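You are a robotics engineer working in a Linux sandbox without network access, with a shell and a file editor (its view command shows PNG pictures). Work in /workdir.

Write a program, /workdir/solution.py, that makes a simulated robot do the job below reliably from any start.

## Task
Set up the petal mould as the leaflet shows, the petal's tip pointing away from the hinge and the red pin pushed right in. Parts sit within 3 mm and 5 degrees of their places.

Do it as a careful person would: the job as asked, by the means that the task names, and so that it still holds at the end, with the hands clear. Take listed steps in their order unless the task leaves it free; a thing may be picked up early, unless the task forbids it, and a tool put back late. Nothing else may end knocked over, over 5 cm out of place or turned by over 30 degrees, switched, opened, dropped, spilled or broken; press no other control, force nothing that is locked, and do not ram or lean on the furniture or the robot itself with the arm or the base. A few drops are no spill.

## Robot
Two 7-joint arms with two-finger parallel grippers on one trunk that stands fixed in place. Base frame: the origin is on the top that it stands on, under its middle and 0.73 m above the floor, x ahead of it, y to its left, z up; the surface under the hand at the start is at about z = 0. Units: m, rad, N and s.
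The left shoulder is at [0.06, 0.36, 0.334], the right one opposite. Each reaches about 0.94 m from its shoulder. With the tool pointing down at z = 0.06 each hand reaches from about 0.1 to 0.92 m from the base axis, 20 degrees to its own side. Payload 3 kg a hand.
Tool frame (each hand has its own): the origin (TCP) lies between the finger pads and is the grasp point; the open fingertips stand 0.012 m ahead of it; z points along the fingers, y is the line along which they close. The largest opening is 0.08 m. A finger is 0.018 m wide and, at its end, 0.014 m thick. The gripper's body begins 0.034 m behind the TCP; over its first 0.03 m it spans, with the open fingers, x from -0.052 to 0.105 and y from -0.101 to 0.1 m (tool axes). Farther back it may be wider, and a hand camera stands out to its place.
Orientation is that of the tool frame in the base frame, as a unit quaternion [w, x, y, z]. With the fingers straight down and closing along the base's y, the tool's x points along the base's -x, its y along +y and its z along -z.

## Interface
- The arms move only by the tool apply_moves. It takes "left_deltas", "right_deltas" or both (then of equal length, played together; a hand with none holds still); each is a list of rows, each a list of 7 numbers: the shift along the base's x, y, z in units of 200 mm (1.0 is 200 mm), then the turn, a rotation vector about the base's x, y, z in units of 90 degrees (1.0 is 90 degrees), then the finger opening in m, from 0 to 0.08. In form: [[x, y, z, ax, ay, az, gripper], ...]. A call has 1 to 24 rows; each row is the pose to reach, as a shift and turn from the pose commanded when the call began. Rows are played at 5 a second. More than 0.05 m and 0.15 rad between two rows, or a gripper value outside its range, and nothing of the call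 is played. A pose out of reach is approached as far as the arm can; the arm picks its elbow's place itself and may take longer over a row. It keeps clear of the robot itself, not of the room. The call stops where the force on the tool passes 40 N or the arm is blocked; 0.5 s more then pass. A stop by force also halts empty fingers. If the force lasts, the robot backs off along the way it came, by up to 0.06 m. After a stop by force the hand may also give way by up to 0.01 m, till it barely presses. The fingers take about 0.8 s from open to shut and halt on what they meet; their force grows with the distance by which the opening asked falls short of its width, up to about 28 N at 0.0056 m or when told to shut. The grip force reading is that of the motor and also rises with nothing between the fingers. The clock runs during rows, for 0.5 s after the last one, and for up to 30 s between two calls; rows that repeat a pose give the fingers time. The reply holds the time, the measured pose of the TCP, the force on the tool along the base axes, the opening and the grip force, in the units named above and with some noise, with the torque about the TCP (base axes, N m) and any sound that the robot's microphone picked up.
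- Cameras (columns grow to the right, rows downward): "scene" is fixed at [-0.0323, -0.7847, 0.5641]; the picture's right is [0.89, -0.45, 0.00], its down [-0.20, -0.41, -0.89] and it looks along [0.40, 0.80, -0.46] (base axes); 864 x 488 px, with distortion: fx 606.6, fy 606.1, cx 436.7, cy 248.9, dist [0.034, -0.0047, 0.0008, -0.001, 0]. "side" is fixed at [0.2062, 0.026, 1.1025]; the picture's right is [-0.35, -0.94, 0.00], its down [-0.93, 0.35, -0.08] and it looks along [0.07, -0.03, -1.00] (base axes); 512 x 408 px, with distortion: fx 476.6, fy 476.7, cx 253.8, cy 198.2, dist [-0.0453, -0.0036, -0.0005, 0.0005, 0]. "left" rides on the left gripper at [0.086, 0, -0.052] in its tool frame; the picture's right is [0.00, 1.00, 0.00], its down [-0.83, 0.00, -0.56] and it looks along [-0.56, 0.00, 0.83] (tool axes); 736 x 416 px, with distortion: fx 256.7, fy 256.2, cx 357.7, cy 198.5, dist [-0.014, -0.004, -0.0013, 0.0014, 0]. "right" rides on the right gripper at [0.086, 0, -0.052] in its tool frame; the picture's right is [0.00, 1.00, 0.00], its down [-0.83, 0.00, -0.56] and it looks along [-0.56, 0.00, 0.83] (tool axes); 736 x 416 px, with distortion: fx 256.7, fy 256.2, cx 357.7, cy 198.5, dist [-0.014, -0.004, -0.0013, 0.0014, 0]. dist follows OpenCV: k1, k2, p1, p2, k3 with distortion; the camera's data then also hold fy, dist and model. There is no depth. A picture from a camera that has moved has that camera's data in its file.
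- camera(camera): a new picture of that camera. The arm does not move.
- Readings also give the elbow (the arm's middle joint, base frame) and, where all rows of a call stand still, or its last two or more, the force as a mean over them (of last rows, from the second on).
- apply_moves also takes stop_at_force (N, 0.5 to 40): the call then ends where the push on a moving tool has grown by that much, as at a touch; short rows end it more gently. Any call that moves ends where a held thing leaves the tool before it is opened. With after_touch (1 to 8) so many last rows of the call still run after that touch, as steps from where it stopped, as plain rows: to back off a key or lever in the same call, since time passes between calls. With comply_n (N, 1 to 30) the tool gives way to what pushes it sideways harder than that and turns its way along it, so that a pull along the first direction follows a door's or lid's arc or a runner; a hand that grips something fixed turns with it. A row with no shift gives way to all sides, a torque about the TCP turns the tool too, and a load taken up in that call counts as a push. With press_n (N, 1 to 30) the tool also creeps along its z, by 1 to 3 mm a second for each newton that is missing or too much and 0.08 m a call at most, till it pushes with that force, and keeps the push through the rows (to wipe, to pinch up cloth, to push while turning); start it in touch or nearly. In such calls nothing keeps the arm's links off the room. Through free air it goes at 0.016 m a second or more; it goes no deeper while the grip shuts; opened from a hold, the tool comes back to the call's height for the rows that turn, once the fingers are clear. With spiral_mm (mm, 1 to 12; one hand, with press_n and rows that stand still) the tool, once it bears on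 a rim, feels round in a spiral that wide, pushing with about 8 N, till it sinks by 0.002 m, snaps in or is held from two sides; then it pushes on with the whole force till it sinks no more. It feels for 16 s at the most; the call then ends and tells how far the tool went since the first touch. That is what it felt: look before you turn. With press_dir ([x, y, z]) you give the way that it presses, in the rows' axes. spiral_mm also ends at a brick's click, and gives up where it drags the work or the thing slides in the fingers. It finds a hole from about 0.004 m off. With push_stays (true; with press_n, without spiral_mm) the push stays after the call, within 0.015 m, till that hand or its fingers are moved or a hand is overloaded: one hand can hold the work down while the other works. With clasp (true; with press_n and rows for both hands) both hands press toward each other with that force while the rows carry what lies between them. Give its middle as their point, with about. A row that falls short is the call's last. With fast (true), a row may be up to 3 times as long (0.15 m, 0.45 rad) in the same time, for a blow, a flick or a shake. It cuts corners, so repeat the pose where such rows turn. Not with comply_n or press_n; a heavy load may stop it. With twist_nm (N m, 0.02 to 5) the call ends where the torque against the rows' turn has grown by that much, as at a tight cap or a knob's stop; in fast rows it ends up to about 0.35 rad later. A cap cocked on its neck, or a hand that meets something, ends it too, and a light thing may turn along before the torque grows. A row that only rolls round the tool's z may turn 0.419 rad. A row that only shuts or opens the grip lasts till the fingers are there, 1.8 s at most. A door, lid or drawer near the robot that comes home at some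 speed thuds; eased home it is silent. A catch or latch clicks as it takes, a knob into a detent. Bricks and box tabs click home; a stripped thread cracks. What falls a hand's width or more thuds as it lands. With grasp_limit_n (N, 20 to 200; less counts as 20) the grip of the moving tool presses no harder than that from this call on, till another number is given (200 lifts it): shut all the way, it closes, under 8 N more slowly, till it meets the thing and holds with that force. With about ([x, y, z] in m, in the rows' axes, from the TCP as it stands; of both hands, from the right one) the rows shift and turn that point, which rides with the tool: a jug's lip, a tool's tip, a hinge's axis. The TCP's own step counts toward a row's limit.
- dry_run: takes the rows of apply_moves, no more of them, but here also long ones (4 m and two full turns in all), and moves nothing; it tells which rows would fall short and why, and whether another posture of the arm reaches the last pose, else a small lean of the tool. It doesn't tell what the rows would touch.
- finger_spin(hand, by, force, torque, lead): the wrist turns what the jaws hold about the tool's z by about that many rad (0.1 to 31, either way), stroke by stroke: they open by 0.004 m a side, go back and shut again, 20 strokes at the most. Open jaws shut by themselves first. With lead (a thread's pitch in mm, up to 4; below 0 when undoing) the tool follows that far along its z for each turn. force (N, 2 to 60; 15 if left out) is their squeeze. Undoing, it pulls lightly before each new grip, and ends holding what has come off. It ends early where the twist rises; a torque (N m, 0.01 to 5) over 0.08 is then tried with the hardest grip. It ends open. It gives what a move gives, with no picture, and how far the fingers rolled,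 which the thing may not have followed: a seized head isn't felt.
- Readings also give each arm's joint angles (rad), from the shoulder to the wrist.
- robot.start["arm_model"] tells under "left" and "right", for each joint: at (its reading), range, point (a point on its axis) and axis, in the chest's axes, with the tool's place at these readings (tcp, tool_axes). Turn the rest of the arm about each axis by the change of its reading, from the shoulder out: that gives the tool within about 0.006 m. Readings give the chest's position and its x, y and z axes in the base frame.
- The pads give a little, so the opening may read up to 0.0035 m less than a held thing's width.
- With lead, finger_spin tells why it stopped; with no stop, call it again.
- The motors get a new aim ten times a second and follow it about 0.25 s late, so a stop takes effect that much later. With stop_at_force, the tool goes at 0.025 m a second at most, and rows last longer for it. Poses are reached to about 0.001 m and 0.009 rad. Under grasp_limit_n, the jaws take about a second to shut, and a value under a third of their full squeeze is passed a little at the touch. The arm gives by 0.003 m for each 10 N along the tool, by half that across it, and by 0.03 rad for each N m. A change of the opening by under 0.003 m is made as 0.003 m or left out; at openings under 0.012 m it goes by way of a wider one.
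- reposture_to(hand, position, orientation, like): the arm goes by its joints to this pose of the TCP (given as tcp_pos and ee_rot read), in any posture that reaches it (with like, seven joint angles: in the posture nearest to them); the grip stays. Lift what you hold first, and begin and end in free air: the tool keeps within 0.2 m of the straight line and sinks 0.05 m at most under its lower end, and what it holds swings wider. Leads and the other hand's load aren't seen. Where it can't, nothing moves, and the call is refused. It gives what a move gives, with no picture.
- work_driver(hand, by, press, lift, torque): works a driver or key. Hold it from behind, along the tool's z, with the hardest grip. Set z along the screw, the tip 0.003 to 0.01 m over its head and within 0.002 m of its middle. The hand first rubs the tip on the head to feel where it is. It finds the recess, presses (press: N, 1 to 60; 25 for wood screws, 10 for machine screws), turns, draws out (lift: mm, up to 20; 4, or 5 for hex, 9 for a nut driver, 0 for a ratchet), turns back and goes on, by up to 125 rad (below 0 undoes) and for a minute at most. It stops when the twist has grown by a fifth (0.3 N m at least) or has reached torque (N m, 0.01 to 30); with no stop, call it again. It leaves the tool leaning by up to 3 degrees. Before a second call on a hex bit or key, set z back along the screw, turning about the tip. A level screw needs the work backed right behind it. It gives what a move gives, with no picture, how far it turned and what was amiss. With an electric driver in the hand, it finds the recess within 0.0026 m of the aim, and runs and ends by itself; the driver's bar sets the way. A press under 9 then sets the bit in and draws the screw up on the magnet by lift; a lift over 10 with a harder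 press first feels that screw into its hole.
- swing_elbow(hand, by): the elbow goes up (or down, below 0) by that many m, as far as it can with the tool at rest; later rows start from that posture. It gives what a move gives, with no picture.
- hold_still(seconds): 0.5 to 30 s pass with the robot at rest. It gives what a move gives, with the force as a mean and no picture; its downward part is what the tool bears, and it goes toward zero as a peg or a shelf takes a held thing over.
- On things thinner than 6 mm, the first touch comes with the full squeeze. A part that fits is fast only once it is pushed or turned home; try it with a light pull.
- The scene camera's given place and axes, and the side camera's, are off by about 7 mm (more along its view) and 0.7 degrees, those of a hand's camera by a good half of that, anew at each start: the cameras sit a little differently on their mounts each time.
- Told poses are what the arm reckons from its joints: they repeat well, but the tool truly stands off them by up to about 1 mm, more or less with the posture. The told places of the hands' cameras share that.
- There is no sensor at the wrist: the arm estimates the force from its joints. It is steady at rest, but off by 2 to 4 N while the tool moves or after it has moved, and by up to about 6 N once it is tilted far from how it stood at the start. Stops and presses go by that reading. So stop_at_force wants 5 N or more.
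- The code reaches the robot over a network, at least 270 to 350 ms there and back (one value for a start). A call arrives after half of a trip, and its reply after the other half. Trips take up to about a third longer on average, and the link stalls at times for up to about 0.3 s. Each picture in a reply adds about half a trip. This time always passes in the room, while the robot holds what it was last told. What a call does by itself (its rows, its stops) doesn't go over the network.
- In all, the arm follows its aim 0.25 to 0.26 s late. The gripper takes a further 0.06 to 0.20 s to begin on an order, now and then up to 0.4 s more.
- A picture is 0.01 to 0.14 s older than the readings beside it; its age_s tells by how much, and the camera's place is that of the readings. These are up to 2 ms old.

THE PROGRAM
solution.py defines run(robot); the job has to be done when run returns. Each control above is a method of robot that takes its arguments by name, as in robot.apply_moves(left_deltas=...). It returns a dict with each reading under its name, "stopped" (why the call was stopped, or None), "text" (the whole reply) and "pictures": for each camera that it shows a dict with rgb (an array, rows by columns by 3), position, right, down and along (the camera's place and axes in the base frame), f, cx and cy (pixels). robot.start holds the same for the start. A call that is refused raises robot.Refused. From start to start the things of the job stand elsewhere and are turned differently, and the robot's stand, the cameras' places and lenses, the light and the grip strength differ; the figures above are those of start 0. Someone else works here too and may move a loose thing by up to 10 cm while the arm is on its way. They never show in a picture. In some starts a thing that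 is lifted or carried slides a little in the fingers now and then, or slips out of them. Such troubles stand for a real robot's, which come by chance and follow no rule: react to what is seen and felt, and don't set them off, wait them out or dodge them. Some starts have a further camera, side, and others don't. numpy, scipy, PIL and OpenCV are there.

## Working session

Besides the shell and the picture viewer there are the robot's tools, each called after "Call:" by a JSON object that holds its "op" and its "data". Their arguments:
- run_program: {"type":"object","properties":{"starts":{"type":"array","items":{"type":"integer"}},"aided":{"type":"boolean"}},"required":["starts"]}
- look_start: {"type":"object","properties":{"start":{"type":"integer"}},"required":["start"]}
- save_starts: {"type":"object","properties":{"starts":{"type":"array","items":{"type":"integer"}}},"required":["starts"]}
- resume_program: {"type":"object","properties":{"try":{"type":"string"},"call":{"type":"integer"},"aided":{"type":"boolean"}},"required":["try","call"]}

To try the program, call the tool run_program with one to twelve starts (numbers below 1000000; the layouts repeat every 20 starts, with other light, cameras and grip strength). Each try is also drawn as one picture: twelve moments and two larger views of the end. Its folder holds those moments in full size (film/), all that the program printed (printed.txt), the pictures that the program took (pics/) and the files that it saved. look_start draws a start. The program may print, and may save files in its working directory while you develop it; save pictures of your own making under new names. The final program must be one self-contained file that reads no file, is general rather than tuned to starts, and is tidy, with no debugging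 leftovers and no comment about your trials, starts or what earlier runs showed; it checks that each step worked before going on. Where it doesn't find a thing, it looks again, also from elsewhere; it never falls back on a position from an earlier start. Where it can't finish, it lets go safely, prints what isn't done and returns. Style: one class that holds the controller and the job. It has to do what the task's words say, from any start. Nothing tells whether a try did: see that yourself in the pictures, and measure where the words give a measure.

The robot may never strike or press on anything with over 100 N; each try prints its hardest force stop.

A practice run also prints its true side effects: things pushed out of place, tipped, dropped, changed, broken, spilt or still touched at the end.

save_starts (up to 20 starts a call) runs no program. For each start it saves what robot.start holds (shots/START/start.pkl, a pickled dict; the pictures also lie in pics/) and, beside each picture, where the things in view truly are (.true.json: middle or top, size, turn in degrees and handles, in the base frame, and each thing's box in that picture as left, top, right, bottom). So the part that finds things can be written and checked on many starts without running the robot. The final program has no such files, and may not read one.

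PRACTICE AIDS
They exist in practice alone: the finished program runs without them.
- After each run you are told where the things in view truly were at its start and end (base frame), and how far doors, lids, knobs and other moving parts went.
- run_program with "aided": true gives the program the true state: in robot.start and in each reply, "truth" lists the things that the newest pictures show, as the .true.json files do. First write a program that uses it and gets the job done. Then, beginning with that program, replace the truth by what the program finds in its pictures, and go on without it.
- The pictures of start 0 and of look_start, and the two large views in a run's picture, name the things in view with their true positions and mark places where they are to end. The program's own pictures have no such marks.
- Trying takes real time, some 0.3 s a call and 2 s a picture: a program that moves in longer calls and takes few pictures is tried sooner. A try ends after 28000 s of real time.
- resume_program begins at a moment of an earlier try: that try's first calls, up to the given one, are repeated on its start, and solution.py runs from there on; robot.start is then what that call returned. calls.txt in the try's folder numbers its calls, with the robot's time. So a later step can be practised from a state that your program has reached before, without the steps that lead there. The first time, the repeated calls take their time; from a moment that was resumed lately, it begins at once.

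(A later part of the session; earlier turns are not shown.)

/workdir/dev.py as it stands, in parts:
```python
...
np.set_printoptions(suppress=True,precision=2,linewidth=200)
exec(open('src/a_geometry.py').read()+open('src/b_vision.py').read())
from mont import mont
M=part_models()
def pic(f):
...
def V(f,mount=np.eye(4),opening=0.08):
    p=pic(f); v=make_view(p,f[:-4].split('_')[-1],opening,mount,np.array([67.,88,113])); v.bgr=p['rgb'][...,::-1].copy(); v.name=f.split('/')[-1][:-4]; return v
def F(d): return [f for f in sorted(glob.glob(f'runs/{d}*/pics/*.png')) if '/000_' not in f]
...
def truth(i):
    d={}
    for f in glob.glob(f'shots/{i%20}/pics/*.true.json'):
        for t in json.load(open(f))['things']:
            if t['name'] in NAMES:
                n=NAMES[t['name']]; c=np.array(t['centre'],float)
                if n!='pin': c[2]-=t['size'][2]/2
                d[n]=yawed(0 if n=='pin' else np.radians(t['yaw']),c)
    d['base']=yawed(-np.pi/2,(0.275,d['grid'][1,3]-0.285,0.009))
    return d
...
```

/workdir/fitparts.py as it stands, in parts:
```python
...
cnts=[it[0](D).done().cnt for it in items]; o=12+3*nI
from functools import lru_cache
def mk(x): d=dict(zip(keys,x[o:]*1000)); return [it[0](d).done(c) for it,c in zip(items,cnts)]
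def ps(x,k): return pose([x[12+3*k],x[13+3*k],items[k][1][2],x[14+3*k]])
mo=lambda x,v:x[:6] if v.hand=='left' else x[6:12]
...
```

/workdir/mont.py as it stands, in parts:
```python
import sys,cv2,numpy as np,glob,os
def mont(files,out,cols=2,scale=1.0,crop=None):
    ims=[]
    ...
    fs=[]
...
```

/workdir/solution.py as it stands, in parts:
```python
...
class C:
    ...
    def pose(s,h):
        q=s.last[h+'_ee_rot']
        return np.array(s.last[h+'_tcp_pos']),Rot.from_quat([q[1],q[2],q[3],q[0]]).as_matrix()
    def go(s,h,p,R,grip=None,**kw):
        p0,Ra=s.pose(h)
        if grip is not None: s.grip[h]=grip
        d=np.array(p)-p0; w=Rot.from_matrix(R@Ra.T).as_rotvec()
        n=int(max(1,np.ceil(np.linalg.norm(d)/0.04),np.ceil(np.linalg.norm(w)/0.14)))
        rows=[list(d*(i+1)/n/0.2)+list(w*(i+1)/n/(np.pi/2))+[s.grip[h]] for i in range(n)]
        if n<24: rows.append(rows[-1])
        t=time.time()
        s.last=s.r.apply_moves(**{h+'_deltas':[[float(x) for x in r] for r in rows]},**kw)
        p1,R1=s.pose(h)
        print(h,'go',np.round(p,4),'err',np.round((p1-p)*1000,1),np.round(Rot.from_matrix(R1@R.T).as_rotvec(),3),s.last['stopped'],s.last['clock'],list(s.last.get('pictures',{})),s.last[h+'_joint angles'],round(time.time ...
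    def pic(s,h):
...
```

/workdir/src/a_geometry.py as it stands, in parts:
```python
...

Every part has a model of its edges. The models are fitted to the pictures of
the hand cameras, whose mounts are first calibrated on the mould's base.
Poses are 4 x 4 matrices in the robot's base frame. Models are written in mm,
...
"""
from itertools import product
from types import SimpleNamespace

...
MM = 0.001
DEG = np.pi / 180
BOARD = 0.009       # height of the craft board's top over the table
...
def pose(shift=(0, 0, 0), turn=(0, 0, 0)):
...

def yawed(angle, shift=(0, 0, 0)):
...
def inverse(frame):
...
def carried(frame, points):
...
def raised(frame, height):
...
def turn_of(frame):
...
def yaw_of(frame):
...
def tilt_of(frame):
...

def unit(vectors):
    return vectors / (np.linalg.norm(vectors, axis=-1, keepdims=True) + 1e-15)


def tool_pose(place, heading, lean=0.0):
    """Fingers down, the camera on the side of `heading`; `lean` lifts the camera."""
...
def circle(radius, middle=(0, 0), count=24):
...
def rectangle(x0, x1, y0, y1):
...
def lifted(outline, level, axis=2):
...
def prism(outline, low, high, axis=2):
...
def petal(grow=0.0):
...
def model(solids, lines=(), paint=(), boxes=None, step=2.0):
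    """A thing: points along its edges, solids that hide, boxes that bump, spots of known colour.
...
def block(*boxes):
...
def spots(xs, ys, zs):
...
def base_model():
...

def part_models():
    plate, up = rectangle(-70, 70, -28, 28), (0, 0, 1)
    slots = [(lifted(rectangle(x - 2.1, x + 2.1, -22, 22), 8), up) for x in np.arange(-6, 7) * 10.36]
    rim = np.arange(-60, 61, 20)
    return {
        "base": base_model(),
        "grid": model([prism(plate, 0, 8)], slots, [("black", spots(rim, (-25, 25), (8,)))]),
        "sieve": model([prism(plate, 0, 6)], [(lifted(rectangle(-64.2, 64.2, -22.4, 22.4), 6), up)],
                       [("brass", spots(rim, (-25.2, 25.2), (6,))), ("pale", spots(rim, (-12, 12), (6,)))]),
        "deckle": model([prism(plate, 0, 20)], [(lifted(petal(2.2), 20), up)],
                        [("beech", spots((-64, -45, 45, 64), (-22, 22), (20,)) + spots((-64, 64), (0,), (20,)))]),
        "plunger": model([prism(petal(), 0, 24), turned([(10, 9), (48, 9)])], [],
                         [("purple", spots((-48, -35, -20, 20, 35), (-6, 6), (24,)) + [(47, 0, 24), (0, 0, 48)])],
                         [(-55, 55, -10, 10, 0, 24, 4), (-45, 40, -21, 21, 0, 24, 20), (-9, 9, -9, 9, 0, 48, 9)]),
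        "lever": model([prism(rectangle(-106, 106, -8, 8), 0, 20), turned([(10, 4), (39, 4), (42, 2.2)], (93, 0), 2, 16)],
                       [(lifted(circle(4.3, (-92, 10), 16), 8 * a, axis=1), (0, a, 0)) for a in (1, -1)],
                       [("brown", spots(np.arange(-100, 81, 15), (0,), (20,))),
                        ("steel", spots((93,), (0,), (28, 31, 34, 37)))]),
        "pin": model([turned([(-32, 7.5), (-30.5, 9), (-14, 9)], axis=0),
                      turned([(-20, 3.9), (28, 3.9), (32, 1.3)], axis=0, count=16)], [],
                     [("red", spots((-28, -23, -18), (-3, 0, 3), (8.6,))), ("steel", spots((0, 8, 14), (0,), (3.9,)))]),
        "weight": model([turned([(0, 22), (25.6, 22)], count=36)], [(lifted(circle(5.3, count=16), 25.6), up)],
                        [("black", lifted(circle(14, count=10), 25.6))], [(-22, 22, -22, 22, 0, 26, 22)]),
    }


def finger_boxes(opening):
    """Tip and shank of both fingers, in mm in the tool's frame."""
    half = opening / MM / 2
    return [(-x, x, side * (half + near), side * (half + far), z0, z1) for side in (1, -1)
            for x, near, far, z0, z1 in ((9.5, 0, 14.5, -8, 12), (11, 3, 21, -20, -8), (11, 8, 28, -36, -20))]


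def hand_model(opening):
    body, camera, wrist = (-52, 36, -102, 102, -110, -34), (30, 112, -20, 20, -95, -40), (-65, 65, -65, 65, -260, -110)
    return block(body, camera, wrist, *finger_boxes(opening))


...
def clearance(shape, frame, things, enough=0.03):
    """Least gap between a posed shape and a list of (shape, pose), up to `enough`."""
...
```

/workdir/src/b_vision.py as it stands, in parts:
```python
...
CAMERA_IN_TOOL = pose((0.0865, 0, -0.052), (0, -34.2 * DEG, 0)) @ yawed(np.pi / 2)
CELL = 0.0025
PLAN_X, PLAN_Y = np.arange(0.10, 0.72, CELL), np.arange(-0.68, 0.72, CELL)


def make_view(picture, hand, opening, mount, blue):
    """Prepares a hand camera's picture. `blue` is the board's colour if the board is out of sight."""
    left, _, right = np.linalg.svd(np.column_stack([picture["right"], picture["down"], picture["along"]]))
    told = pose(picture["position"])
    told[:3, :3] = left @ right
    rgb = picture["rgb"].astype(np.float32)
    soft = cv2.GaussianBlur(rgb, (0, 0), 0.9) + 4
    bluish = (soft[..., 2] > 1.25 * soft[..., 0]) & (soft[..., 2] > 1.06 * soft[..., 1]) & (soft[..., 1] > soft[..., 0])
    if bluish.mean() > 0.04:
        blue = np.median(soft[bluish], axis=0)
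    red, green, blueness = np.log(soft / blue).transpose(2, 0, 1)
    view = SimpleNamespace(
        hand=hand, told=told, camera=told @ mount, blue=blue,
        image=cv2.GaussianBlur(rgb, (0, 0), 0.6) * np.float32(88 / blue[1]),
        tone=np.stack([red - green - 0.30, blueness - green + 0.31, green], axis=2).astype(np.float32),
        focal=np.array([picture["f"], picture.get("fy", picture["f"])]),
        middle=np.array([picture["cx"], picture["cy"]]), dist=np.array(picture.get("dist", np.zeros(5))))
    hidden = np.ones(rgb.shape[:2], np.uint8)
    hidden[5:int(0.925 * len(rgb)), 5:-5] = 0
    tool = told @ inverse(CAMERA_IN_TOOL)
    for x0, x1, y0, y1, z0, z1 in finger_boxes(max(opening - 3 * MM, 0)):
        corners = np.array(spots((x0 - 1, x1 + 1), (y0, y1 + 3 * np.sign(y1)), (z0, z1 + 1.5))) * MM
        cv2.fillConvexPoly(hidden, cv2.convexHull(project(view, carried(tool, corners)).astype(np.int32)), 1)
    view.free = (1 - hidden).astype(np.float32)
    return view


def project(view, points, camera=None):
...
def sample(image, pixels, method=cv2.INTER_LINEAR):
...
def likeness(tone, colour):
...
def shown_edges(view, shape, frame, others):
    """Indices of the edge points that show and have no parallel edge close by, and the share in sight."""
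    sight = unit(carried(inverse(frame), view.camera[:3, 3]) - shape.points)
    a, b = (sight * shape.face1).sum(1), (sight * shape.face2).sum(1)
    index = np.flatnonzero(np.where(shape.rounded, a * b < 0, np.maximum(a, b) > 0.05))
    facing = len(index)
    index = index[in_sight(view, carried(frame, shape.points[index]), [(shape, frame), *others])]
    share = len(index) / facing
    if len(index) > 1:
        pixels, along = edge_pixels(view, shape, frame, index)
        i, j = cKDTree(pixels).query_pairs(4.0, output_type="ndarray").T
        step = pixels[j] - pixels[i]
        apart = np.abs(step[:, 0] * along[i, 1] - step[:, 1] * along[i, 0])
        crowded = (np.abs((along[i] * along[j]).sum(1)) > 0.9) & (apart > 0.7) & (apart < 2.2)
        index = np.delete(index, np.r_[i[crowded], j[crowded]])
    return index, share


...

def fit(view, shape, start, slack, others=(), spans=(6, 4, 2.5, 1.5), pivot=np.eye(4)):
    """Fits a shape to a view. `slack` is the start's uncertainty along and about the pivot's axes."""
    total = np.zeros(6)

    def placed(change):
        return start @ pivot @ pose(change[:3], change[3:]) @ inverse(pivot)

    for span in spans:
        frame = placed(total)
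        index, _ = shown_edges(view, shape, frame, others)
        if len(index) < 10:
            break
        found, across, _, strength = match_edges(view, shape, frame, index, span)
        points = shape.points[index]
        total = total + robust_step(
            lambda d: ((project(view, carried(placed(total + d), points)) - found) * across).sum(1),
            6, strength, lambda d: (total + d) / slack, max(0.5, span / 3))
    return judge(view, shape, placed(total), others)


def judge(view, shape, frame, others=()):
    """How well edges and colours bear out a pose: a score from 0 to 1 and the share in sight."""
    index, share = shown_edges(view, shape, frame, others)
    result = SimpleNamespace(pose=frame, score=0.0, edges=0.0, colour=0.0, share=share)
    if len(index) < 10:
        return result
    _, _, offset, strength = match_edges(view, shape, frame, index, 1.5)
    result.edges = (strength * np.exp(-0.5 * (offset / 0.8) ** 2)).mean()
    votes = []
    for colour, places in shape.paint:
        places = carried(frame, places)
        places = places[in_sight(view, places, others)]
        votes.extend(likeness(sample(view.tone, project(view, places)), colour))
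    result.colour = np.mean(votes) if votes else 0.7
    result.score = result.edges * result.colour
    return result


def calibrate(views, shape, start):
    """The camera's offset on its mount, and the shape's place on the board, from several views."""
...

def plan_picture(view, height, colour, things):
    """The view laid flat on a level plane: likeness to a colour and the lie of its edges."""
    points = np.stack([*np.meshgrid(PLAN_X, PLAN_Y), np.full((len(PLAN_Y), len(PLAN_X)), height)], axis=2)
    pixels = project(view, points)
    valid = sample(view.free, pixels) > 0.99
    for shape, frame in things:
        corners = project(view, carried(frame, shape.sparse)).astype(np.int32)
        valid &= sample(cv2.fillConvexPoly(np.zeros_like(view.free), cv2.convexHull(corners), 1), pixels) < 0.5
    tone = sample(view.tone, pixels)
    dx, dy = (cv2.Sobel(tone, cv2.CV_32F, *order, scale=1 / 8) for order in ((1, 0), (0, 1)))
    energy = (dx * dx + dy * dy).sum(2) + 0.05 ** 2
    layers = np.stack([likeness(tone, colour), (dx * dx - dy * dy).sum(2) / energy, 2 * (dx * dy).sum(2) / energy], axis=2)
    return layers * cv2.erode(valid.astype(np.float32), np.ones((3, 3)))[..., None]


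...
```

View /workdir/v/m.png

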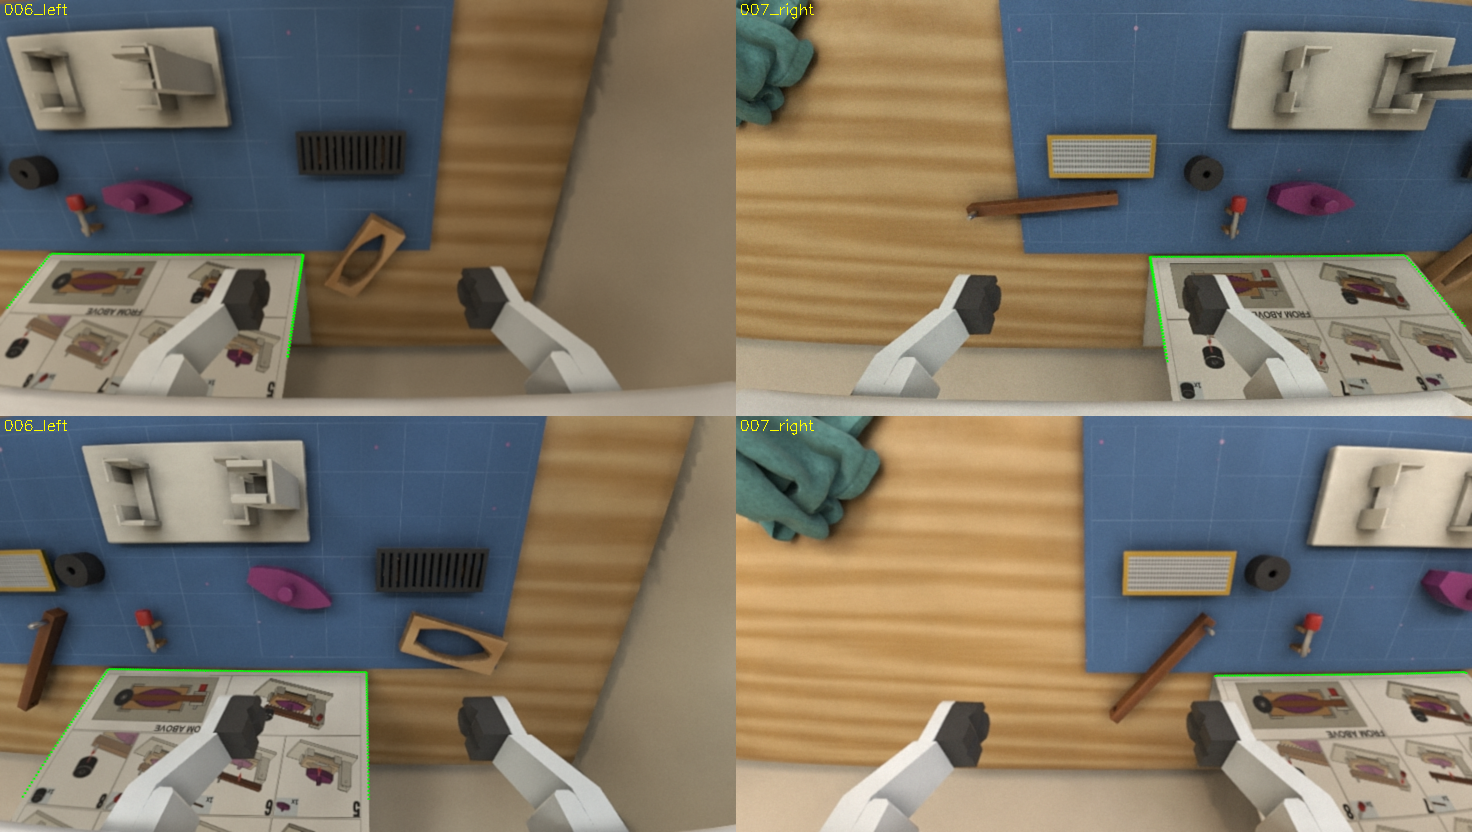

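```bash
cd /workdir && python3 - <<'EOF'
import re
a=open('src/a_geometry.py').read()
a=a.replace("from itertools import product\n","from functools import lru_cache\nfrom itertools import product\n")
a=a.replace('''def unit(vectors):''','''def wrapped(angle):
    return (angle + np.pi) % (2 * np.pi) - np.pi


def apart(a, b):
    """Distance and angle between two poses."""
    return np.linalg.norm(a[:3, 3] - b[:3, 3]), np.linalg.norm(turn_of(inverse(a) @ b))


def near(a, b, distance, angle):
    gap, turn = apart(a, b)
    return gap < distance and turn < angle


def unit(vectors):''')
a=a.replace('''def part_models():
    plate, up = rectangle(-70, 70, -28, 28), (0, 0, 1)
''','''def leaflet_model():
    face = prism([(0, 2), (3, 0), (144, 261), (141, 263)], -210, 210, axis=1)
    steps = [(0.536 * z, 193, -210, 210, z, z + 15, 0) for z in range(0, 260, 15)]
    return model([face], [], [("pale", spots((3.5,), range(-200, 201, 40), (9,)))], steps, step=4.0)


def part_models():
    plate, up = rectangle(-70, 70, -28, 28), (0, 0, 1)
''')
a=a.replace('''        "base": base_model(),
''','''        "base": base_model(),
        "leaflet": leaflet_model(),
''')
a=a.replace('''def finger_boxes(opening):''','''SHAPES = part_models()


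def finger_boxes(opening):''')
a=a.replace('''def hand_model(opening):''','''@lru_cache
def hand_model(opening):''')
open('src/a_geometry.py','w').write(a)

b=open('src/b_vision.py').read()
i=b.index('def plan_picture')
b=b[:i]+'''def plan_picture(view, xs, ys, height, colour, things):
    """The view laid flat on a level plane: likeness to a colour and the lie of its edges."""
    pixels = project(view, np.stack([*np.meshgrid(xs, ys), np.full((len(ys), len(xs)), height)], axis=2))
    free = view.free.copy()
    for shape, frame in things:
        corners = carried(frame, shape.sparse)
        corners = corners[carried(inverse(view.camera), corners)[:, 2] > 0.02]
        if len(corners) > 2:
            cv2.fillConvexPoly(free, cv2.convexHull(project(view, corners).astype(np.int32)), 0)
    valid = cv2.erode((sample(free, pixels) > 0.99).astype(np.float32), np.ones((3, 3)))
    tone = sample(view.tone, pixels)
    dx, dy = (cv2.Sobel(tone, cv2.CV_32F, *order, scale=1 / 8) for order in ((1, 0), (0, 1)))
    energy = (dx * dx + dy * dy).sum(2) + 0.05 ** 2
    layers = [likeness(tone, colour), (dx * dx - dy * dy).sum(2) / energy, 2 * (dx * dy).sum(2) / energy]
    return np.stack(layers, axis=2) * valid[..., None]


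def stencil(outlines, yaw):
    """What plan_picture gives for the first outline filled with colour and edges along all of them."""
    outlines = [carried(yawed(yaw), lifted(o, 0))[:, :2] * MM / CELL for o in outlines]
    half = int(max(np.abs(o).max() for o in outlines)) + 5
    inside = np.zeros((2 * half + 1,) * 2, np.uint8)
    for outline, value in zip(outlines, (1, 0)):
        cv2.fillPoly(inside, [np.round((outline + half) * 16).astype(np.int32)], value, shift=4)
    around = cv2.dilate(inside, np.ones((7, 7))) - inside
    layers = np.zeros(inside.shape + (3,), np.float32)
    layers[..., 0] = inside / inside.sum() - around / around.sum()
    count = 0
    for outline in outlines:
        for a, b in zip(outline, np.roll(outline, -1, 0)):
            angle = 2 * np.arctan2(a[0] - b[0], b[1] - a[1])
            for x, y in np.round(np.linspace(a, b, int(np.linalg.norm(b - a)) + 2)[:-1]).astype(int) + half:
                layers[y, x, 1:] += np.cos(angle), np.sin(angle)
                count += 1
    layers[..., 1:] /= count
    return layers


def likely_places(view, look, level, things, around=None):
    """The flat poses at which a thing's outlines match a view best, anywhere or around a pose."""
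    xs, ys = PLAN_X, PLAN_Y
    if around is not None:
        radius = 0.12 + MM * np.abs(look.outlines[0]).max()
        xs, ys = (np.arange(middle - radius, middle + radius, CELL) for middle in around[:2, 3])
    layers = plan_picture(view, xs, ys, level + look.height * MM, look.colour, things)
    if layers[..., 0].sum() < 10:
        return []
    best, best_yaw = np.zeros((2, len(ys), len(xs)), np.float32)
    for yaw in np.array(look.yaws) * DEG:
        pattern = stencil(look.outlines, yaw)
        padded = cv2.copyMakeBorder(layers, *[len(pattern) // 2] * 4, cv2.BORDER_CONSTANT)
        match = cv2.matchTemplate(padded, pattern, cv2.TM_CCORR)
        best_yaw[match > best] = yaw
        best = np.maximum(best, match)
    places = []
    while len(places) < 3 and best.max() > 0.4:
        row, column = np.unravel_index(best.argmax(), best.shape)
        places.append(yawed(best_yaw[row, column], (xs[column], ys[row], level)))
        cv2.circle(best, (int(column), int(row)), 6, 0, -1)
    return places


def search(view, name, others, last=None, anywhere=False):
    """The best supported pose of a thing that lies about, or None."""
    look, shape = LOOKS[name], SHAPES[name]
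    starts = [] if last is None else [last]
    for level in look.levels:
        starts += likely_places(view, look, BOARD + level * MM, others, None if anywhere else last)
    results = [fit(view, shape, start @ yawed(flip), LYING, others) for start in starts for flip in look.flips]
    results.sort(key=lambda result: -result.rank)
    if name in SEATS:
        for flat in results[:3]:
            tilted = fit(view, shape, flat.pose, TILTED, others)
            if tilted.rank > flat.rank + 0.04:
                results.append(tilted)
    return max(results, key=lambda result: result.rank, default=None)
'''
b=b.replace('''CELL = 0.0025
''','''FOUND = 0.4         # least rank of a fit that counts as a sighting
CELL = 0.0025       # grain of the plan in which things are searched for
''')
b=b.replace('''PLAN_X, PLAN_Y = np.arange(0.10, 0.72, CELL), np.arange(-0.68, 0.72, CELL)
''','''PLAN_X, PLAN_Y = np.arange(0.10, 0.72, CELL), np.arange(-0.68, 0.72, CELL)


def slack_of(shift, turn):
    return np.r_[np.array(shift) * MM, np.array(turn) * DEG]


LYING = slack_of((6, 6, 0.3), (0.1, 0.1, 6))
TILTED = slack_of((4, 4, 4), (4, 4, 3))


def looks(colour, height, outlines, yaws, levels=(0,), flips=(0,)):
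    """How a thing looks from above: outlines at a height over its origin, which lies at one of the levels."""
    return SimpleNamespace(colour=colour, height=height, outlines=outlines, yaws=yaws, levels=levels, flips=flips)


PLATE, EITHER_WAY = rectangle(-70, 70, -28, 28), (0, np.pi)
LOOKS = {
    "base": looks("pale", 14.4, [rectangle(-130, 130, -55, 55)], range(0, 180, 5), flips=EITHER_WAY),
    "leaflet": looks("pale", 12, [rectangle(6, 26, -210, 210)], range(-30, 31, 3), levels=(-9,)),
    "plunger": looks("purple", 24, [petal()], range(0, 360, 8), flips=EITHER_WAY),
    "pin": looks("red", 0, [rectangle(-32, -14, -9, 9), rectangle(-13, 30, -4, 4)], range(0, 360, 12), (18, 7)),
    "sieve": looks("bright", 6, [PLATE], range(0, 180, 6), levels=(10, 0)),
    "grid": looks("black", 8, [PLATE], range(0, 180, 6), levels=(10, 0)),
    "weight": looks("black", 25.6, [circle(22)], [0]),
    "lever": looks("brown", 20, [rectangle(-106, 106, -8, 8)], range(0, 180, 3), flips=EITHER_WAY),
    "deckle": looks("beech", 20, [PLATE, petal(2.2)], range(0, 360, 6), flips=EITHER_WAY),
}
''')
b=b.replace("result = SimpleNamespace(pose=frame, score=0.0, edges=0.0, colour=0.0, share=share)","result = SimpleNamespace(pose=frame, rank=0.0, edges=0.0, colour=0.0, share=share)")
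b=b.replace("    result.score = result.edges * result.colour\n","    result.rank = result.edges * result.colour * share ** 0.25\n")
b=b.replace('"""How well edges and colours bear out a pose: a score from 0 to 1 and the share in sight."""','"""How well edges and colours bear out a pose: a rank from 0 to 1 and the share in sight."""')
b=b.replace("spans=(6, 4, 2.5, 1.5)","spans=(8, 5, 3, 2, 1.5)")
b=b.replace("hand=hand, told=told, camera=told @ mount, blue=blue,","told=told, tool=told @ inverse(CAMERA_IN_TOOL), camera=told @ mount, blue=blue,")
b=b.replace("    tool = told @ inverse(CAMERA_IN_TOOL)\n","").replace("carried(tool, corners)","carried(view.tool, corners)")
b=b.replace("def make_view(picture, hand, opening, mount, blue):","def make_view(picture, opening, mount, blue):")
b=b.replace("        apart = np.abs(step","        spacing = np.abs(step").replace("(apart > 0.7) & (apart < 2.2)","(spacing > 0.7) & (spacing < 2.2)")
open('src/b_vision.py','w').write(b)
d=open('dev.py').read()
d=d.replace("exec(open('src/a_geometry.py').read()+open('src/b_vision.py').read())","exec(open('src/a_geometry.py').read()+open('src/b_vision.py').read()+open('src/c_job.py').read())")
d=d.replace("M=part_models()","M=SHAPES").replace("make_view(p,f[:-4].split('_')[-1],opening","make_view(p,opening")
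d=d.replace("    d['base']=yawed","    d['leaflet']=d['leaflet']@yawed(np.pi/2)@pose((-0.0965,0,0))\n    d['base']=yawed")
open('dev.py','w').write(d)
EOF
cat > src/c_job.py <<'EOF'


# ---------------------------------------------------------------- the parts' seats and grips

SIDES = {"left": 1, "right": -1}
OPEN = 0.08
WALL = (block((730, 750, -700, 800, 0, 400)), np.eye(4))


def grip_poses(tips, headings, shifts, leans):
    """(cost, tool pose in the part's frame); the fingertips' lowest corner is at the height `tips`."""
    return [(0.04 * abs(shift - shifts[0]) + 0.1 * abs(lean),
             tool_pose(np.array([shift, 0, tips + 12 * np.cos(lean * DEG) + 9.5 * abs(np.sin(lean * DEG))]) * MM,
                       heading * DEG, lean * DEG))
            for heading, shift, lean in product(headings, shifts, leans)]


def seat(place, way_out, width, grips, spins=(0,), yaw=0.0):
    """A part's place on the base, the move that frees it of its guides, and how it can be held.

    spins: the turns about the vertical that leave the part as it is.
    """
    return SimpleNamespace(pose=yawed(yaw, np.array(place) * MM), way_out=np.array(way_out) * MM,
                           width=width * MM, grips=grips, spins=[yawed(spin * DEG) for spin in spins])


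ROUND = range(0, 360, 15)
SEATS = {
    "grid": seat((5, 0, 20), (0, 0, 30), 56, grip_poses(0.8, (0, 180), (0, 14, -14, 26, -26), (0, 10)), (0, 180)),
    "sieve": seat((5, 0, 28), (0, 0, 22), 56, grip_poses(0.8, (0, 180), (0, 14, -14, 29, -29), (0,)), (0, 180)),
    "deckle": seat((5, 0, 34), (0, 0, 16), 56, grip_poses(4, (0, 180), (0, 14, -14, 26, -26), (0, 10))),
    "plunger": seat((5, 0, 34), (0, 0, 26), 18, grip_poses(29, ROUND, (0,), (0, 10))),
    "lever": seat((-7.6, 0, 82), (0, 0, 32), 16, grip_poses(3, (0,), (26, 40, 12), (0, 10))
                  + grip_poses(3, (180,), (-26, -12), (0, 10))),
    "pin": seat((-99.7, -2.6, 92), (0, -52, 0), 18, grip_poses(-8, (180,), (-24.5,), (0,)), yaw=np.pi / 2),
    "weight": seat((85.4, 0, 102), (0, 0, 30), 44, grip_poses(4, ROUND, (0,), (0,)), range(0, 360, 30)),
}


# ---------------------------------------------------------------- the arms' reach

def wrist(hand, tool):
    """The camera's heading counted through the wrist's range, and the turn left to the range's nearer end."""
    middle = np.arctan2(tool[1, 3] - 0.36 * SIDES[hand], tool[0, 3] - 0.06) + (180 - 45 * SIDES[hand]) * DEG
    off = wrapped(yaw_of(tool) - middle)
    return middle + off, 164 * DEG - abs(off)


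def ease(hand, tool):
    """How comfortably an arm takes a pose: below 0 if it can't, 1 at the most."""
    radius = np.hypot(tool[0, 3] - 0.06, tool[1, 3] - 0.36 * SIDES[hand])
    return min(1.0, (wrist(hand, tool)[1] - 6 * DEG) / (25 * DEG), (radius - 0.22) / 0.08, (0.76 - radius) / 0.2)


def tween(hand, a, b, shares):
    """Poses between two tool poses, turning the way that the wrist allows."""
    headings = np.array([wrist(hand, end)[0] for end in (a, b)])
    tilts = np.array([turn_of(inverse(tool_pose((0, 0, 0), heading)) @ end) for heading, end in zip(headings, (a, b))])
    places = np.array([a[:3, 3], b[:3, 3]])
    return [tool_pose(mix @ places, mix @ headings) @ pose(turn=mix @ tilts) for mix in np.c_[1 - shares, shares]]


def steps_between(hand, a, b, stride, turn):
    angle = max(abs(wrist(hand, b)[0] - wrist(hand, a)[0]), apart(a, b)[1])
    return max(1, int(np.ceil(max(apart(a, b)[0] / stride, angle / turn))))


def at_least(frame, height):
    return raised(frame, max(0.0, height - frame[2, 3]))


def show(frame):  #dev
    return str(np.round(np.r_[frame[:3, 3] / MM, turn_of(frame) / DEG], 1).tolist())  #dev


class PetalMould:
    """Drives both arms through the leaflet's steps."""

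    def __init__(self, robot):
        self.robot, self.reply = robot, robot.start
        self.opening = dict.fromkeys(SIDES, OPEN)
        self.mount = dict.fromkeys(SIDES, np.eye(4))
        self.blue = dict.fromkeys(SIDES, np.array([67.0, 88.0, 113.0]))
        self.middle = 0.03          # y of the work's middle
        self.views = []             # the newest overview
        self.where = {}             # poses of the things that lie about
        self.seated = {}            # poses on the base of the parts that are in place
        self.stands = {}            # what the raised parts rest on
        self.held = None            # the part in the fingers: name, hand, pose in the tool
        self.logfile = open("log.txt", "w", buffering=1)  #dev
        self.count = 0  #dev
        self.shots = []  #dev

    def log(self, *words):  #dev
        print(f"[{self.count} {self.reply['clock']:.0f}s]", *words, file=self.logfile)  #dev

    def shot(self, view, *items):  #dev
        import pickle  #dev
        self.shots.append((view.number, view.camera, view.opening, items))  #dev
        pickle.dump(self.shots, open("shots.pkl", "wb"))  #dev

    # ------------------------------------------------------------ moving

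    def tool(self, hand):
        frame = pose(self.reply[hand + "_tcp_pos"])
        frame[:3, :3] = Rotation.from_quat(np.roll(self.reply[hand + "_ee_rot"], -1)).as_matrix()
        return frame

    def play(self, hand, poses, **options):
        """Plays tool poses as one call. True if nothing stopped it."""
        start = self.tool(hand)
        rows = [np.r_[(goal[:3, 3] - start[:3, 3]) / 0.2, turn_of(goal @ inverse(start)) / (np.pi / 2),
                      self.opening[hand]].tolist() for goal in poses]
        self.reply = self.robot.apply_moves(**{hand + "_deltas": rows}, **options)
        self.count += 1  #dev
        self.log("  move", hand, len(rows), show(self.tool(hand)), "err", show(pose(self.tool(hand)[:3, 3] - poses[-1][:3, 3], turn_of(self.tool(hand) @ inverse(poses[-1])))), "F", self.reply[hand + "_force"], "w", self.reply[hand + "_gripper_width"], "q7", self.reply[hand + "_joint angles"][6], "q3", self.reply[hand + "_joint angles"][2], self.reply["stopped"] or "", self.reply.get("sound") or "")  #dev
        if self.reply["stopped"] or "sound" in self.reply["text"] or "hear" in self.reply["text"]:  #dev
            self.log(self.reply["text"][:400].replace("\n", " | "))  #dev
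        return not self.reply["stopped"]

    def glide(self, hand, goal, **options):
        """A straight move that starts and ends gently. True if nothing stopped it."""
        while True:
            start = self.tool(hand)
            count = steps_between(hand, start, goal, 0.032, 0.12) + 2
            rise = np.arange(1, count + 1)
            shares = np.cumsum(np.minimum(np.minimum(rise, rise[::-1]), 3))
            poses = tween(hand, start, goal, shares / shares[-1])
            if count < 23:
                return self.play(hand, poses + poses[-1:], **options)
            middle = poses[min(count // 2, 22)]
            if not self.play(hand, poses[:min(count // 2, 22) + 1], **options):
                return False
            if not near(self.tool(hand), middle, 0.02, 0.2):
                return False

    def settle(self, hand, goal):
        for _ in range(2):
            if not near(self.tool(hand), goal, 0.3 * MM, 0.2 * DEG) and not self.glide(hand, goal):
                return False
        return near(self.tool(hand), goal, 2 * MM, 1.5 * DEG)

    def set_fingers(self, hand, opening):
        self.opening[hand] = round(min(opening, OPEN), 3)
        self.play(hand, [self.tool(hand)])

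    def width(self, hand):
        return self.reply[hand + "_gripper_width"]

    def things(self, *without):
        """(shape, pose) of all that is known to lie about or to sit on the base."""
        poses = {**self.where, **{name: self.where["base"] @ on for name, on in self.seated.items()}}
        return [(SHAPES[name], frame) for name, frame in poses.items() if name not in without]

    def obstacles(self, hand, *without):
        other = "left" if hand == "right" else "right"
        stands = [stand for name, stand in self.stands.items() if name not in without]
        return self.things(*without) + stands + [WALL, (hand_model(OPEN), self.tool(other))]

    def is_free(self, hand, stops, margin):
        obstacles = self.obstacles(hand)
        riders = [(hand_model(round(self.width(hand), 2)), np.eye(4))]
        if self.held:
            riders.append((SHAPES[self.held.name], self.held.pose))
        for a, b in zip(stops, stops[1:]):
            for tool in tween(hand, a, b, np.linspace(0, 1, steps_between(hand, a, b, 0.015, 0.12) + 1)):
                if any(clearance(shape, tool @ on, obstacles, margin) < margin for shape, on in riders):
                    return False
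        return True

    def travel(self, hand, goal):
        """Up, across and down to a pose, by the lowest way that is free. True if it got there."""
        start, margin = self.tool(hand), 0.012 if self.held else 0.02
        for height in np.arange(min(start[2, 3], goal[2, 3]), 0.36, 0.015):
            a, b = at_least(start, height), at_least(goal, height)
            halfway = tween(hand, a, b, np.array([0.5]))[0]
            inward = pose((min(0.0, 0.38 - halfway[0, 3]), 0, 0))
            for stops in ([a, b], [a, inward @ halfway, b]):
                if self.is_free(hand, stops, margin):
                    self.log("travel", hand, round(height, 3), len(stops))  #dev
                    return all(near(self.tool(hand), stop, 2 * MM, DEG) or self.glide(hand, stop)
                               for stop in stops + [goal]) and near(self.tool(hand), goal, 5 * MM, 3 * DEG)
        self.log("no way", hand, show(goal))  #dev
        return False

    def station(self, hand):
        return tool_pose((0.38, self.middle + 0.31 * SIDES[hand], 0.28), np.pi, 15 * DEG)

    # ------------------------------------------------------------ seeing

    def look(self, hand):
        picture = self.robot.camera(camera=hand)["pictures"][hand]
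        view = make_view(picture, self.width(hand), self.mount[hand], self.blue[hand])
        self.blue[hand] = view.blue
        self.count += 1  #dev
        view.number, view.opening = self.count, self.width(hand)  #dev
        return view

    def spot(self, name, views, anywhere=False):
        """Looks for a thing in the views and notes where it lies. True if it shows."""
        results = [search(view, name, self.things(name), self.where.get(name), anywhere) for view in views]
        best = max(filter(None, results), key=lambda result: result.rank, default=None)
        for view, r in zip(views, results):  #dev
            if r is best and r:  #dev
                self.log("spot", name, view.number, show(r.pose), f"rank {r.rank:.2f} e {r.edges:.2f} c {r.colour:.2f} s {r.share:.2f}")  #dev
                self.shot(view, (name, r.pose))  #dev
        if best is None or best.rank < FOUND:
            return False
        self.where[name] = best.pose
        return True

    def survey(self):
        """Takes both hands to their stations and finds all that still lies about."""
        for hand in SIDES:
            if not near(self.tool(hand), self.station(hand), 0.01, 3 * DEG):
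                self.travel(hand, self.station(hand))
        self.views = [self.look(hand) for hand in SIDES]
        for name in LOOKS:
            if name not in self.seated:
                if not (name in self.where and self.spot(name, self.views)) and not self.spot(name, self.views, True):
                    self.where.pop(name, None) if name != "base" else None

    def calibrate_hand(self, hand):
        """Finds how a hand's camera sits on its mount, from three views of the base."""
        for _ in range(3):
            views = [self.look(hand)]
            self.spot("base", views)
            x, y = self.where["base"][:2, 3]
            for goal in (tool_pose((x + 0.015, y, 0.17), np.pi, 10 * DEG),
                         tool_pose((x, y, 0.17), np.pi + SIDES[hand] * -np.pi / 2)):
                self.travel(hand, goal)
                views.append(self.look(hand))
            mount, base, quality = calibrate(views, SHAPES["base"], self.where["base"])
            self.log("calibrated", hand, show(mount), show(base), round(quality, 2))  #dev
            self.travel(hand, self.station(hand))
            if quality > 0.65:
                self.mount[hand], self.where["base"] = mount, base
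                return
        raise RuntimeError(f"the {hand} camera could not be calibrated")

    def prepare(self):
        for hand in SIDES:
            x, y, z = self.tool(hand)[:3, 3]
            self.glide(hand, tool_pose((0.38, y, max(z, 0.28)), np.pi))
        for hand in SIDES:
            self.glide(hand, self.station(hand))
        self.survey()
        if "base" not in self.where:
            raise RuntimeError("the mould's base was not found")
        self.middle = self.where["base"][1, 3]
        for hand in SIDES:
            self.travel(hand, self.station(hand))
        for hand in SIDES:
            self.calibrate_hand(hand)
        self.survey()
        for name, stand in (("grid", (-60, 60, -28, 28, -10, 0)), ("sieve", (-60, 60, -28, 28, -10, 0)),
                            ("pin", (-12, 25, -9, 9, -18, 3))):
            if name in self.where:
                self.stands[name] = (block(stand), self.where[name])

    def see_base(self, view, *without):
        others = self.things("base", *without)
        if self.held:
            others.append((SHAPES[self.held.name], view.tool @ self.held.pose))
        result = fit(view, SHAPES["base"], self.where["base"], slack_of((3, 3, 0.3), (0.05, 0.05, 1)), others)
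        self.log("base", view.number, show(result.pose), f"e {result.edges:.2f} c {result.colour:.2f} s {result.share:.2f}")  #dev
        if result.edges > 0.45:
            self.where["base"] = result.pose
        return result.edges > 0.45

    def see_held(self, view):
        """Measures how the part sits in the fingers, which leave it free to slide and to pitch."""
        held = self.held
        slides = [pose((x, 0, z), (0, pitch, 0)) for x, z, pitch in ((0, 0, 0),)]
        results = [fit(view, SHAPES[held.name], view.tool @ slide @ held.pose, slack_of((4, 0.5, 3), (0.5, 3, 0.7)),
                       pivot=inverse(held.pose)) for slide in slides]
        best = max(results, key=lambda result: result.rank)
        seen = inverse(view.tool) @ best.pose
        self.log("held", view.number, "slid", show(seen @ inverse(held.pose)), f"rank {best.rank:.2f} e {best.edges:.2f} c {best.colour:.2f} s {best.share:.2f}")  #dev
        self.shot(view, (held.name, best.pose), ("base", self.where["base"]))  #dev
        if best.edges > 0.45:
            held.pose = seen
        return best.edges > 0.45

    # ------------------------------------------------------------ choosing a grip

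    def merit(self, name, hand, tool, spare, *without):
        """How good a place for a gripping hand this is: below 0 if it is none, 2 at the most."""
        comfort = ease(hand, tool)
        if comfort < 0:
            return comfort
        shape = hand_model(round(min(SEATS[name].width + spare, OPEN), 3))
        room = (clearance(shape, tool, self.obstacles(hand, name, *without), 0.012) - 0.003) / 0.009
        return room if room < 0 else room + comfort

    def goal(self, name):
        return self.where["base"] @ SEATS[name].pose

    def placings(self, name):
        """The ways to hold a part as it is put in its seat."""
        ways = []
        for hand, (cost, grip) in product(SIDES, SEATS[name].grips):
            merit, spin = max(((self.merit(name, hand, self.goal(name) @ spin @ grip, 0.010, *self.seated), spin)
                               for spin in SEATS[name].spins[:2]), key=lambda pair: pair[0])
            if merit >= 0:
                ways.append(SimpleNamespace(hand=hand, grip=grip, spin=spin, merit=merit - 0.2 * cost))
        return ways

    def best_pick(self, name, lying, ways):
        """The best of the ways to hold a part that can also take it where it lies, or None."""
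        best, top = None, -np.inf
        for way, (spare, cost) in product(ways, ((0.016, 0.0), (0.008, 0.5))):
            if way.merit + 2 - cost > top:
                merit = self.merit(name, way.hand, lying @ way.grip, spare)
                if merit >= 0 and way.merit + merit - cost > top:
                    top = way.merit + merit - cost
                    best = SimpleNamespace(**{**vars(way), "spare": spare, "merit": top})
        return best

    def choose(self, name):
        way = self.best_pick(name, self.where[name], self.placings(name))
        return way

    # ------------------------------------------------------------ the steps

    def holds(self):
        held = self.held
        return abs(self.width(held.hand) - SEATS[held.name].width + 1.5 * MM) < 3.5 * MM

    def pick(self, name):
        """Looks at a part from close by, grips and lifts it. The way it is held, or None."""
        way = self.choose(name)
        for _ in range(4):
            if way is None:
                return None
            hand, before = way.hand, self.where[name]
            self.log("way", name, hand, show(way.grip), show(way.spin), way.spare, round(way.merit, 2))  #dev
            over = tool_pose(before[:3, 3] + (0, 0, way.grip[2, 3] + 0.075), yaw_of(before @ way.grip), 10 * DEG)
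            if not self.travel(hand, over) or not self.spot(name, [self.look(hand)]):
                return None
            way = self.choose(name)
            if way and way.hand == hand and near(over, self.where[name] @ way.grip, 0.095, 35 * DEG):
                break
        else:
            return None
        self.set_fingers(hand, SEATS[name].width + way.spare)
        goal = self.where[name] @ way.grip
        above = raised(goal, 0.035)
        if not (self.glide(hand, above) and self.settle(hand, above)):
            return None
        self.glide(hand, goal, stop_at_force=8)
        view = self.look(hand)
        check = fit(view, SHAPES[name], self.where[name], slack_of((2, 2, 1), (0.5, 0.5, 1)), self.things(name))
        self.log("check", view.number, show(inverse(self.where[name]) @ check.pose), f"rank {check.rank:.2f} e {check.edges:.2f} c {check.colour:.2f} s {check.share:.2f}")  #dev
        self.shot(view, (name, check.pose))  #dev
        if check.rank > FOUND and near(self.tool(hand), check.pose @ way.grip, 4 * MM, 4 * DEG):
            self.where[name] = check.pose
            self.settle(hand, check.pose @ way.grip)
            self.set_fingers(hand, 0.0)
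            self.held = SimpleNamespace(name=name, hand=hand, pose=inverse(self.tool(hand)) @ check.pose)
            if self.holds() and self.glide(hand, raised(self.tool(hand), 0.02)) and self.holds():
                del self.where[name]
                return way
            self.held = None
            self.set_fingers(hand, SEATS[name].width + way.spare)
        self.glide(hand, raised(self.tool(hand), 0.05))
        return None

    def aim(self, name, way, offset):
        """The tool's pose that puts the held part at an offset, in the base's axes, from its seat."""
        return self.where["base"] @ pose(offset) @ SEATS[name].pose @ way.spin @ inverse(self.held.pose)

    def place(self, name, way):
        hand, out = way.hand, SEATS[name].way_out
        if not self.travel(hand, self.aim(name, way, out + 0.015 * unit(out))):
            return False
        for count in range(4):
            view = self.look(hand)
            if not (self.holds() and self.see_held(view) and self.see_base(view)):
                return False
            goal = self.aim(name, way, out)
            self.log("off", show(inverse(self.aim(name, way, out) @ self.held.pose) @ view.tool @ self.held.pose))  #dev
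            if near(view.tool, goal, 0.6 * MM, 0.4 * DEG):
                break
            if not self.glide(hand, goal) or not self.settle(hand, goal):
                return False
        self.glide(hand, self.aim(name, way, -1.5 * MM * unit(out)), stop_at_force=8)
        short = (inverse(self.where["base"]) @ self.tool(hand) @ self.held.pose)[:3, 3] - SEATS[name].pose[:3, 3]
        self.log("short", np.round(short / MM, 1))  #dev
        view = self.look(hand); self.see_held(view); self.see_base(view)  #dev
        self.where[name] = self.tool(hand) @ self.held.pose
        self.held = None
        self.set_fingers(hand, SEATS[name].width + 0.010)
        self.glide(hand, raised(self.tool(hand), 0.04))
        self.set_fingers(hand, OPEN)
        over = tool_pose(self.goal(name)[:3, 3] + (0, 0, way.grip[2, 3] + 0.085), yaw_of(self.tool(hand)), 10 * DEG)
        self.travel(hand, over)
        view = self.look(hand)
        self.see_base(view)
        result = fit(view, SHAPES[name], self.where[name], slack_of((2, 2, 2), (1, 1, 2)), self.things(name))
        error = inverse(self.goal(name) @ way.spin) @ result.pose
        self.log("placed", name, view.number, show(error), f"rank {result.rank:.2f} e {result.edges:.2f} c {result.colour:.2f} s {result.share:.2f}")  #dev
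        self.shot(view, (name, result.pose), ("base", self.where["base"]))  #dev
        self.seated[name] = inverse(self.where["base"]) @ result.pose
        del self.where[name]
        return True

    def fit_part(self, name):
        for _ in range(3):
            way = self.pick(name) if name in self.where else None
            done = way is not None and self.place(name, way)
            if self.held:
                raise RuntimeError(f"the {name} could not be put in")
            for hand in SIDES:
                if self.opening[hand] < OPEN:
                    self.set_fingers(hand, OPEN)
            self.survey()
            if done:
                return
        raise RuntimeError(f"the {name} could not be put in")

    def work(self):
        try:
            self.prepare()
            for name in SEATS:
                self.fit_part(name)
        except (RuntimeError, self.robot.Refused) as trouble:
            print("Not done:", trouble)


def run(robot):
    PetalMould(robot).work()
EOF
cat > build.sh <<'EOF'
#!/bin/bash
# build.sh [final]
cd /workdir
if [ "$1" = final ]; then
  cat src/a_geometry.py src/b_vision.py src/c_job.py | grep -v '#dev$' | python3 -c "
import sys,re
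s=sys.stdin.read()
s=re.sub(r'\n{4,}','\n\n\n',s); s=re.sub(r'\n{3,}(    \S)',r'\n\n\1',s)
sys.stdout.write(s)" > solution.py
else cat src/a_geometry.py src/b_vision.py src/c_job.py > solution.py; fi
python3 -m py_compile solution.py && wc -l solution.py
EOF
chmod +x build.sh; ./build.sh
cat > t_plan.py <<'EOF'
from dev import *
import sys
class R: start={'clock':0}
def job(i):
    j=PetalMould(R()); T=truth(i); j.where=dict(T); j.middle=T['base'][1,3]
    j.tool=lambda h: j.station(h)
    return j
if __name__=='__main__':
  for i in range(20):
    j=job(i); s=''; t=time.time()
    for n in SEATS:
        if n not in j.where: s+=f' {n}:?'; continue
        w=j.choose(n)
        s+=f' | {n[:3]} '+('NONE' if w is None else f'{w.hand[0]} h{np.degrees(yaw_of(w.grip)):.0f} x{w.grip[0,3]*1000:.0f} l{180-np.degrees(tilt_of(w.grip)):.0f} s{w.spare*1000:.0f} m{w.merit:.1f}')
        j.seated[n]=SEATS[n].pose; del j.where[n]
    print(i,s,f'{time.time()-t:.0f}s')
EOF
python3 t_plan.py
```

```text
1014 solution.py
0  | gri l h180 x26 l10 s16 m3.0 | sie r h0 x14 l0 s8 m2.6 | dec NONE | plu l h135 x0 l0 s16 m4.0 | lev r h0 x26 l0 s16 m4.0 | pin NONE | wei r h15 x0 l0 s16 m4.0 0s
1  | gri l h180 x26 l10 s16 m3.0 | sie r h0 x-14 l0 s16 m3.3 | dec NONE | plu l h-135 x0 l0 s16 m4.0 | lev r h0 x40 l0 s16 m3.9 | pin NONE | wei l h60 x0 l0 s16 m4.0 0s
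2  | gri l h180 x26 l10 s16 m3.0 | sie r h0 x0 l0 s16 m4.0 | dec l h180 x26 l10 s16 m3.5 | plu l h15 x0 l10 s16 m2.2 | lev r h0 x26 l0 s16 m4.0 | pin NONE | wei l h-90 x0 l0 s16 m4.0 1s
3  | gri l h180 x26 l10 s16 m3.0 | sie r h0 x0 l0 s16 m4.0 | dec NONE | plu l h-135 x0 l0 s16 m4.0 | lev NONE | pin NONE | wei l h-165 x0 l0 s16 m4.0 0s
4  | gri l h180 x26 l10 s16 m3.0 | sie r h0 x14 l0 s16 m2.9 | dec l h180 x26 l10 s16 m2.9 | plu l h135 x0 l0 s16 m4.0 | lev r h0 x26 l0 s16 m4.0 | pin NONE | wei r h0 x0 l0 s16 m4.0 0s
5  | gri l h0 x-26 l10 s16 m2.8 | sie r h0 x0 l0 s16 m4.0 | dec l h180 x26 l10 s16 m3.5 | plu l h135 x0 l0 s16 m4.0 | lev NONE | pin NONE | wei l h75 x0 l0 s16 m4.0 0s
6  | gri l h180 x26 l10 s16 m3.0 | sie r h0 x0 l0 s16 m4.0 | dec NONE | plu l h-135 x0 l0 s16 m4.0 | lev r h0 x26 l0 s16 m3.7 | pin NONE | wei l h180 x0 l0 s16 m4.0 0s
7  | gri l h180 x26 l10 s16 m3.0 | sie r h0 x0 l0 s16 m4.0 | dec l h180 x26 l10 s16 m3.5 | plu l h135 x0 l0 s16 m4.0 | lev r h0 x26 l0 s16 m3.8 | pin NONE | wei l h120 x0 l0 s16 m4.0 0s
8  | gri NONE | sie r h0 x0 l0 s16 m4.0 | dec l h180 x26 l10 s16 m3.4 | plu l h135 x0 l0 s16 m4.0 | lev r h0 x26 l0 s16 m3.1 | pin NONE | wei l h75 x0 l0 s16 m4.0 0s
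9  | gri l h180 x26 l10 s16 m3.0 | sie r h0 x0 l0 s16 m4.0 | dec l h180 x26 l10 s16 m3.5 | plu l h150 x0 l0 s16 m4.0 | lev r h0 x26 l0 s16 m4.0 | pin NONE | wei r h60 x0 l0 s16 m4.0 0s
10  | gri l h180 x26 l10 s16 m3.0 | sie r h0 x0 l0 s16 m4.0 | dec NONE | plu l h-135 x0 l0 s16 m4.0 | lev r h0 x26 l0 s16 m4.0 | pin NONE | wei l h-165 x0 l0 s16 m4.0 0s
11  | gri l h180 x26 l10 s16 m3.0 | sie r h0 x0 l0 s16 m4.0 | dec l h180 x26 l10 s16 m3.5 | plu l h135 x0 l0 s16 m4.0 | lev r h0 x26 l0 s16 m3.5 | pin NONE | wei r h15 x0 l0 s16 m4.0 0s
12  | gri l h0 x-26 l10 s16 m2.8 | sie r h0 x0 l0 s16 m4.0 | dec l h180 x26 l10 s16 m3.5 | plu l h135 x0 l0 s16 m4.0 | lev NONE | pin NONE | wei l h-165 x0 l0 s16 m4.0 0s
13  | gri l h180 x26 l10 s16 m3.0 | sie r h0 x0 l0 s16 m4.0 | dec NONE | plu l h135 x0 l0 s16 m4.0 | lev r h0 x26 l0 s16 m3.2 | pin NONE | wei l h150 x0 l0 s16 m4.0 0s
14  | gri l h0 x-26 l10 s16 m2.8 | sie r h0 x0 l0 s16 m4.0 | dec l h180 x26 l10 s16 m3.5 | plu l h135 x0 l0 s16 m4.0 | lev r h0 x26 l0 s16 m4.0 | pin NONE | wei r h-105 x0 l0 s16 m3.3 0s
15  | gri l h180 x26 l10 s16 m3.0 | sie r h0 x0 l0 s16 m4.0 | dec l h180 x26 l10 s16 m3.5 | plu l h-135 x0 l0 s16 m4.0 | lev r h0 x26 l0 s16 m4.0 | pin NONE | wei l h-105 x0 l0 s16 m4.0 0s
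16  | gri l h0 x-26 l10 s16 m3.0 | sie r h0 x0 l0 s16 m4.0 | dec l h180 x26 l10 s16 m3.5 | plu l h150 x0 l0 s16 m4.0 | lev NONE | pin NONE | wei r h0 x0 l0 s16 m4.0 0s
17  | gri l h180 x26 l10 s16 m3.0 | sie r h0 x0 l0 s16 m4.0 | dec l h180 x26 l10 s16 m3.5 | plu l h135 x0 l0 s16 m4.0 | lev r h0 x26 l0 s16 m4.0 | pin NONE | wei l h0 x0 l0 s16 m4.0 0s
18  | gri l h180 x26 l10 s16 m3.0 | sie r h0 x0 l0 s16 m4.0 | dec r h0 x26 l10 s16 m1.4 | plu l h-135 x0 l0 s16 m4.0 | lev r h0 x26 l0 s16 m4.0 | pin NONE | wei r h60 x0 l0 s16 m4.0 0s
19  | gri l h0 x-26 l10 s16 m3.0 | sie r h0 x0 l0 s16 m3.4 | dec l h180 x26 l10 s16 m3.5 | plu l h135 x0 l0 s16 m4.0 | lev r h0 x26 l0 s16 m3.0 | pin NONE | wei l h150 x0 l0 s16 m4.0 0s
```

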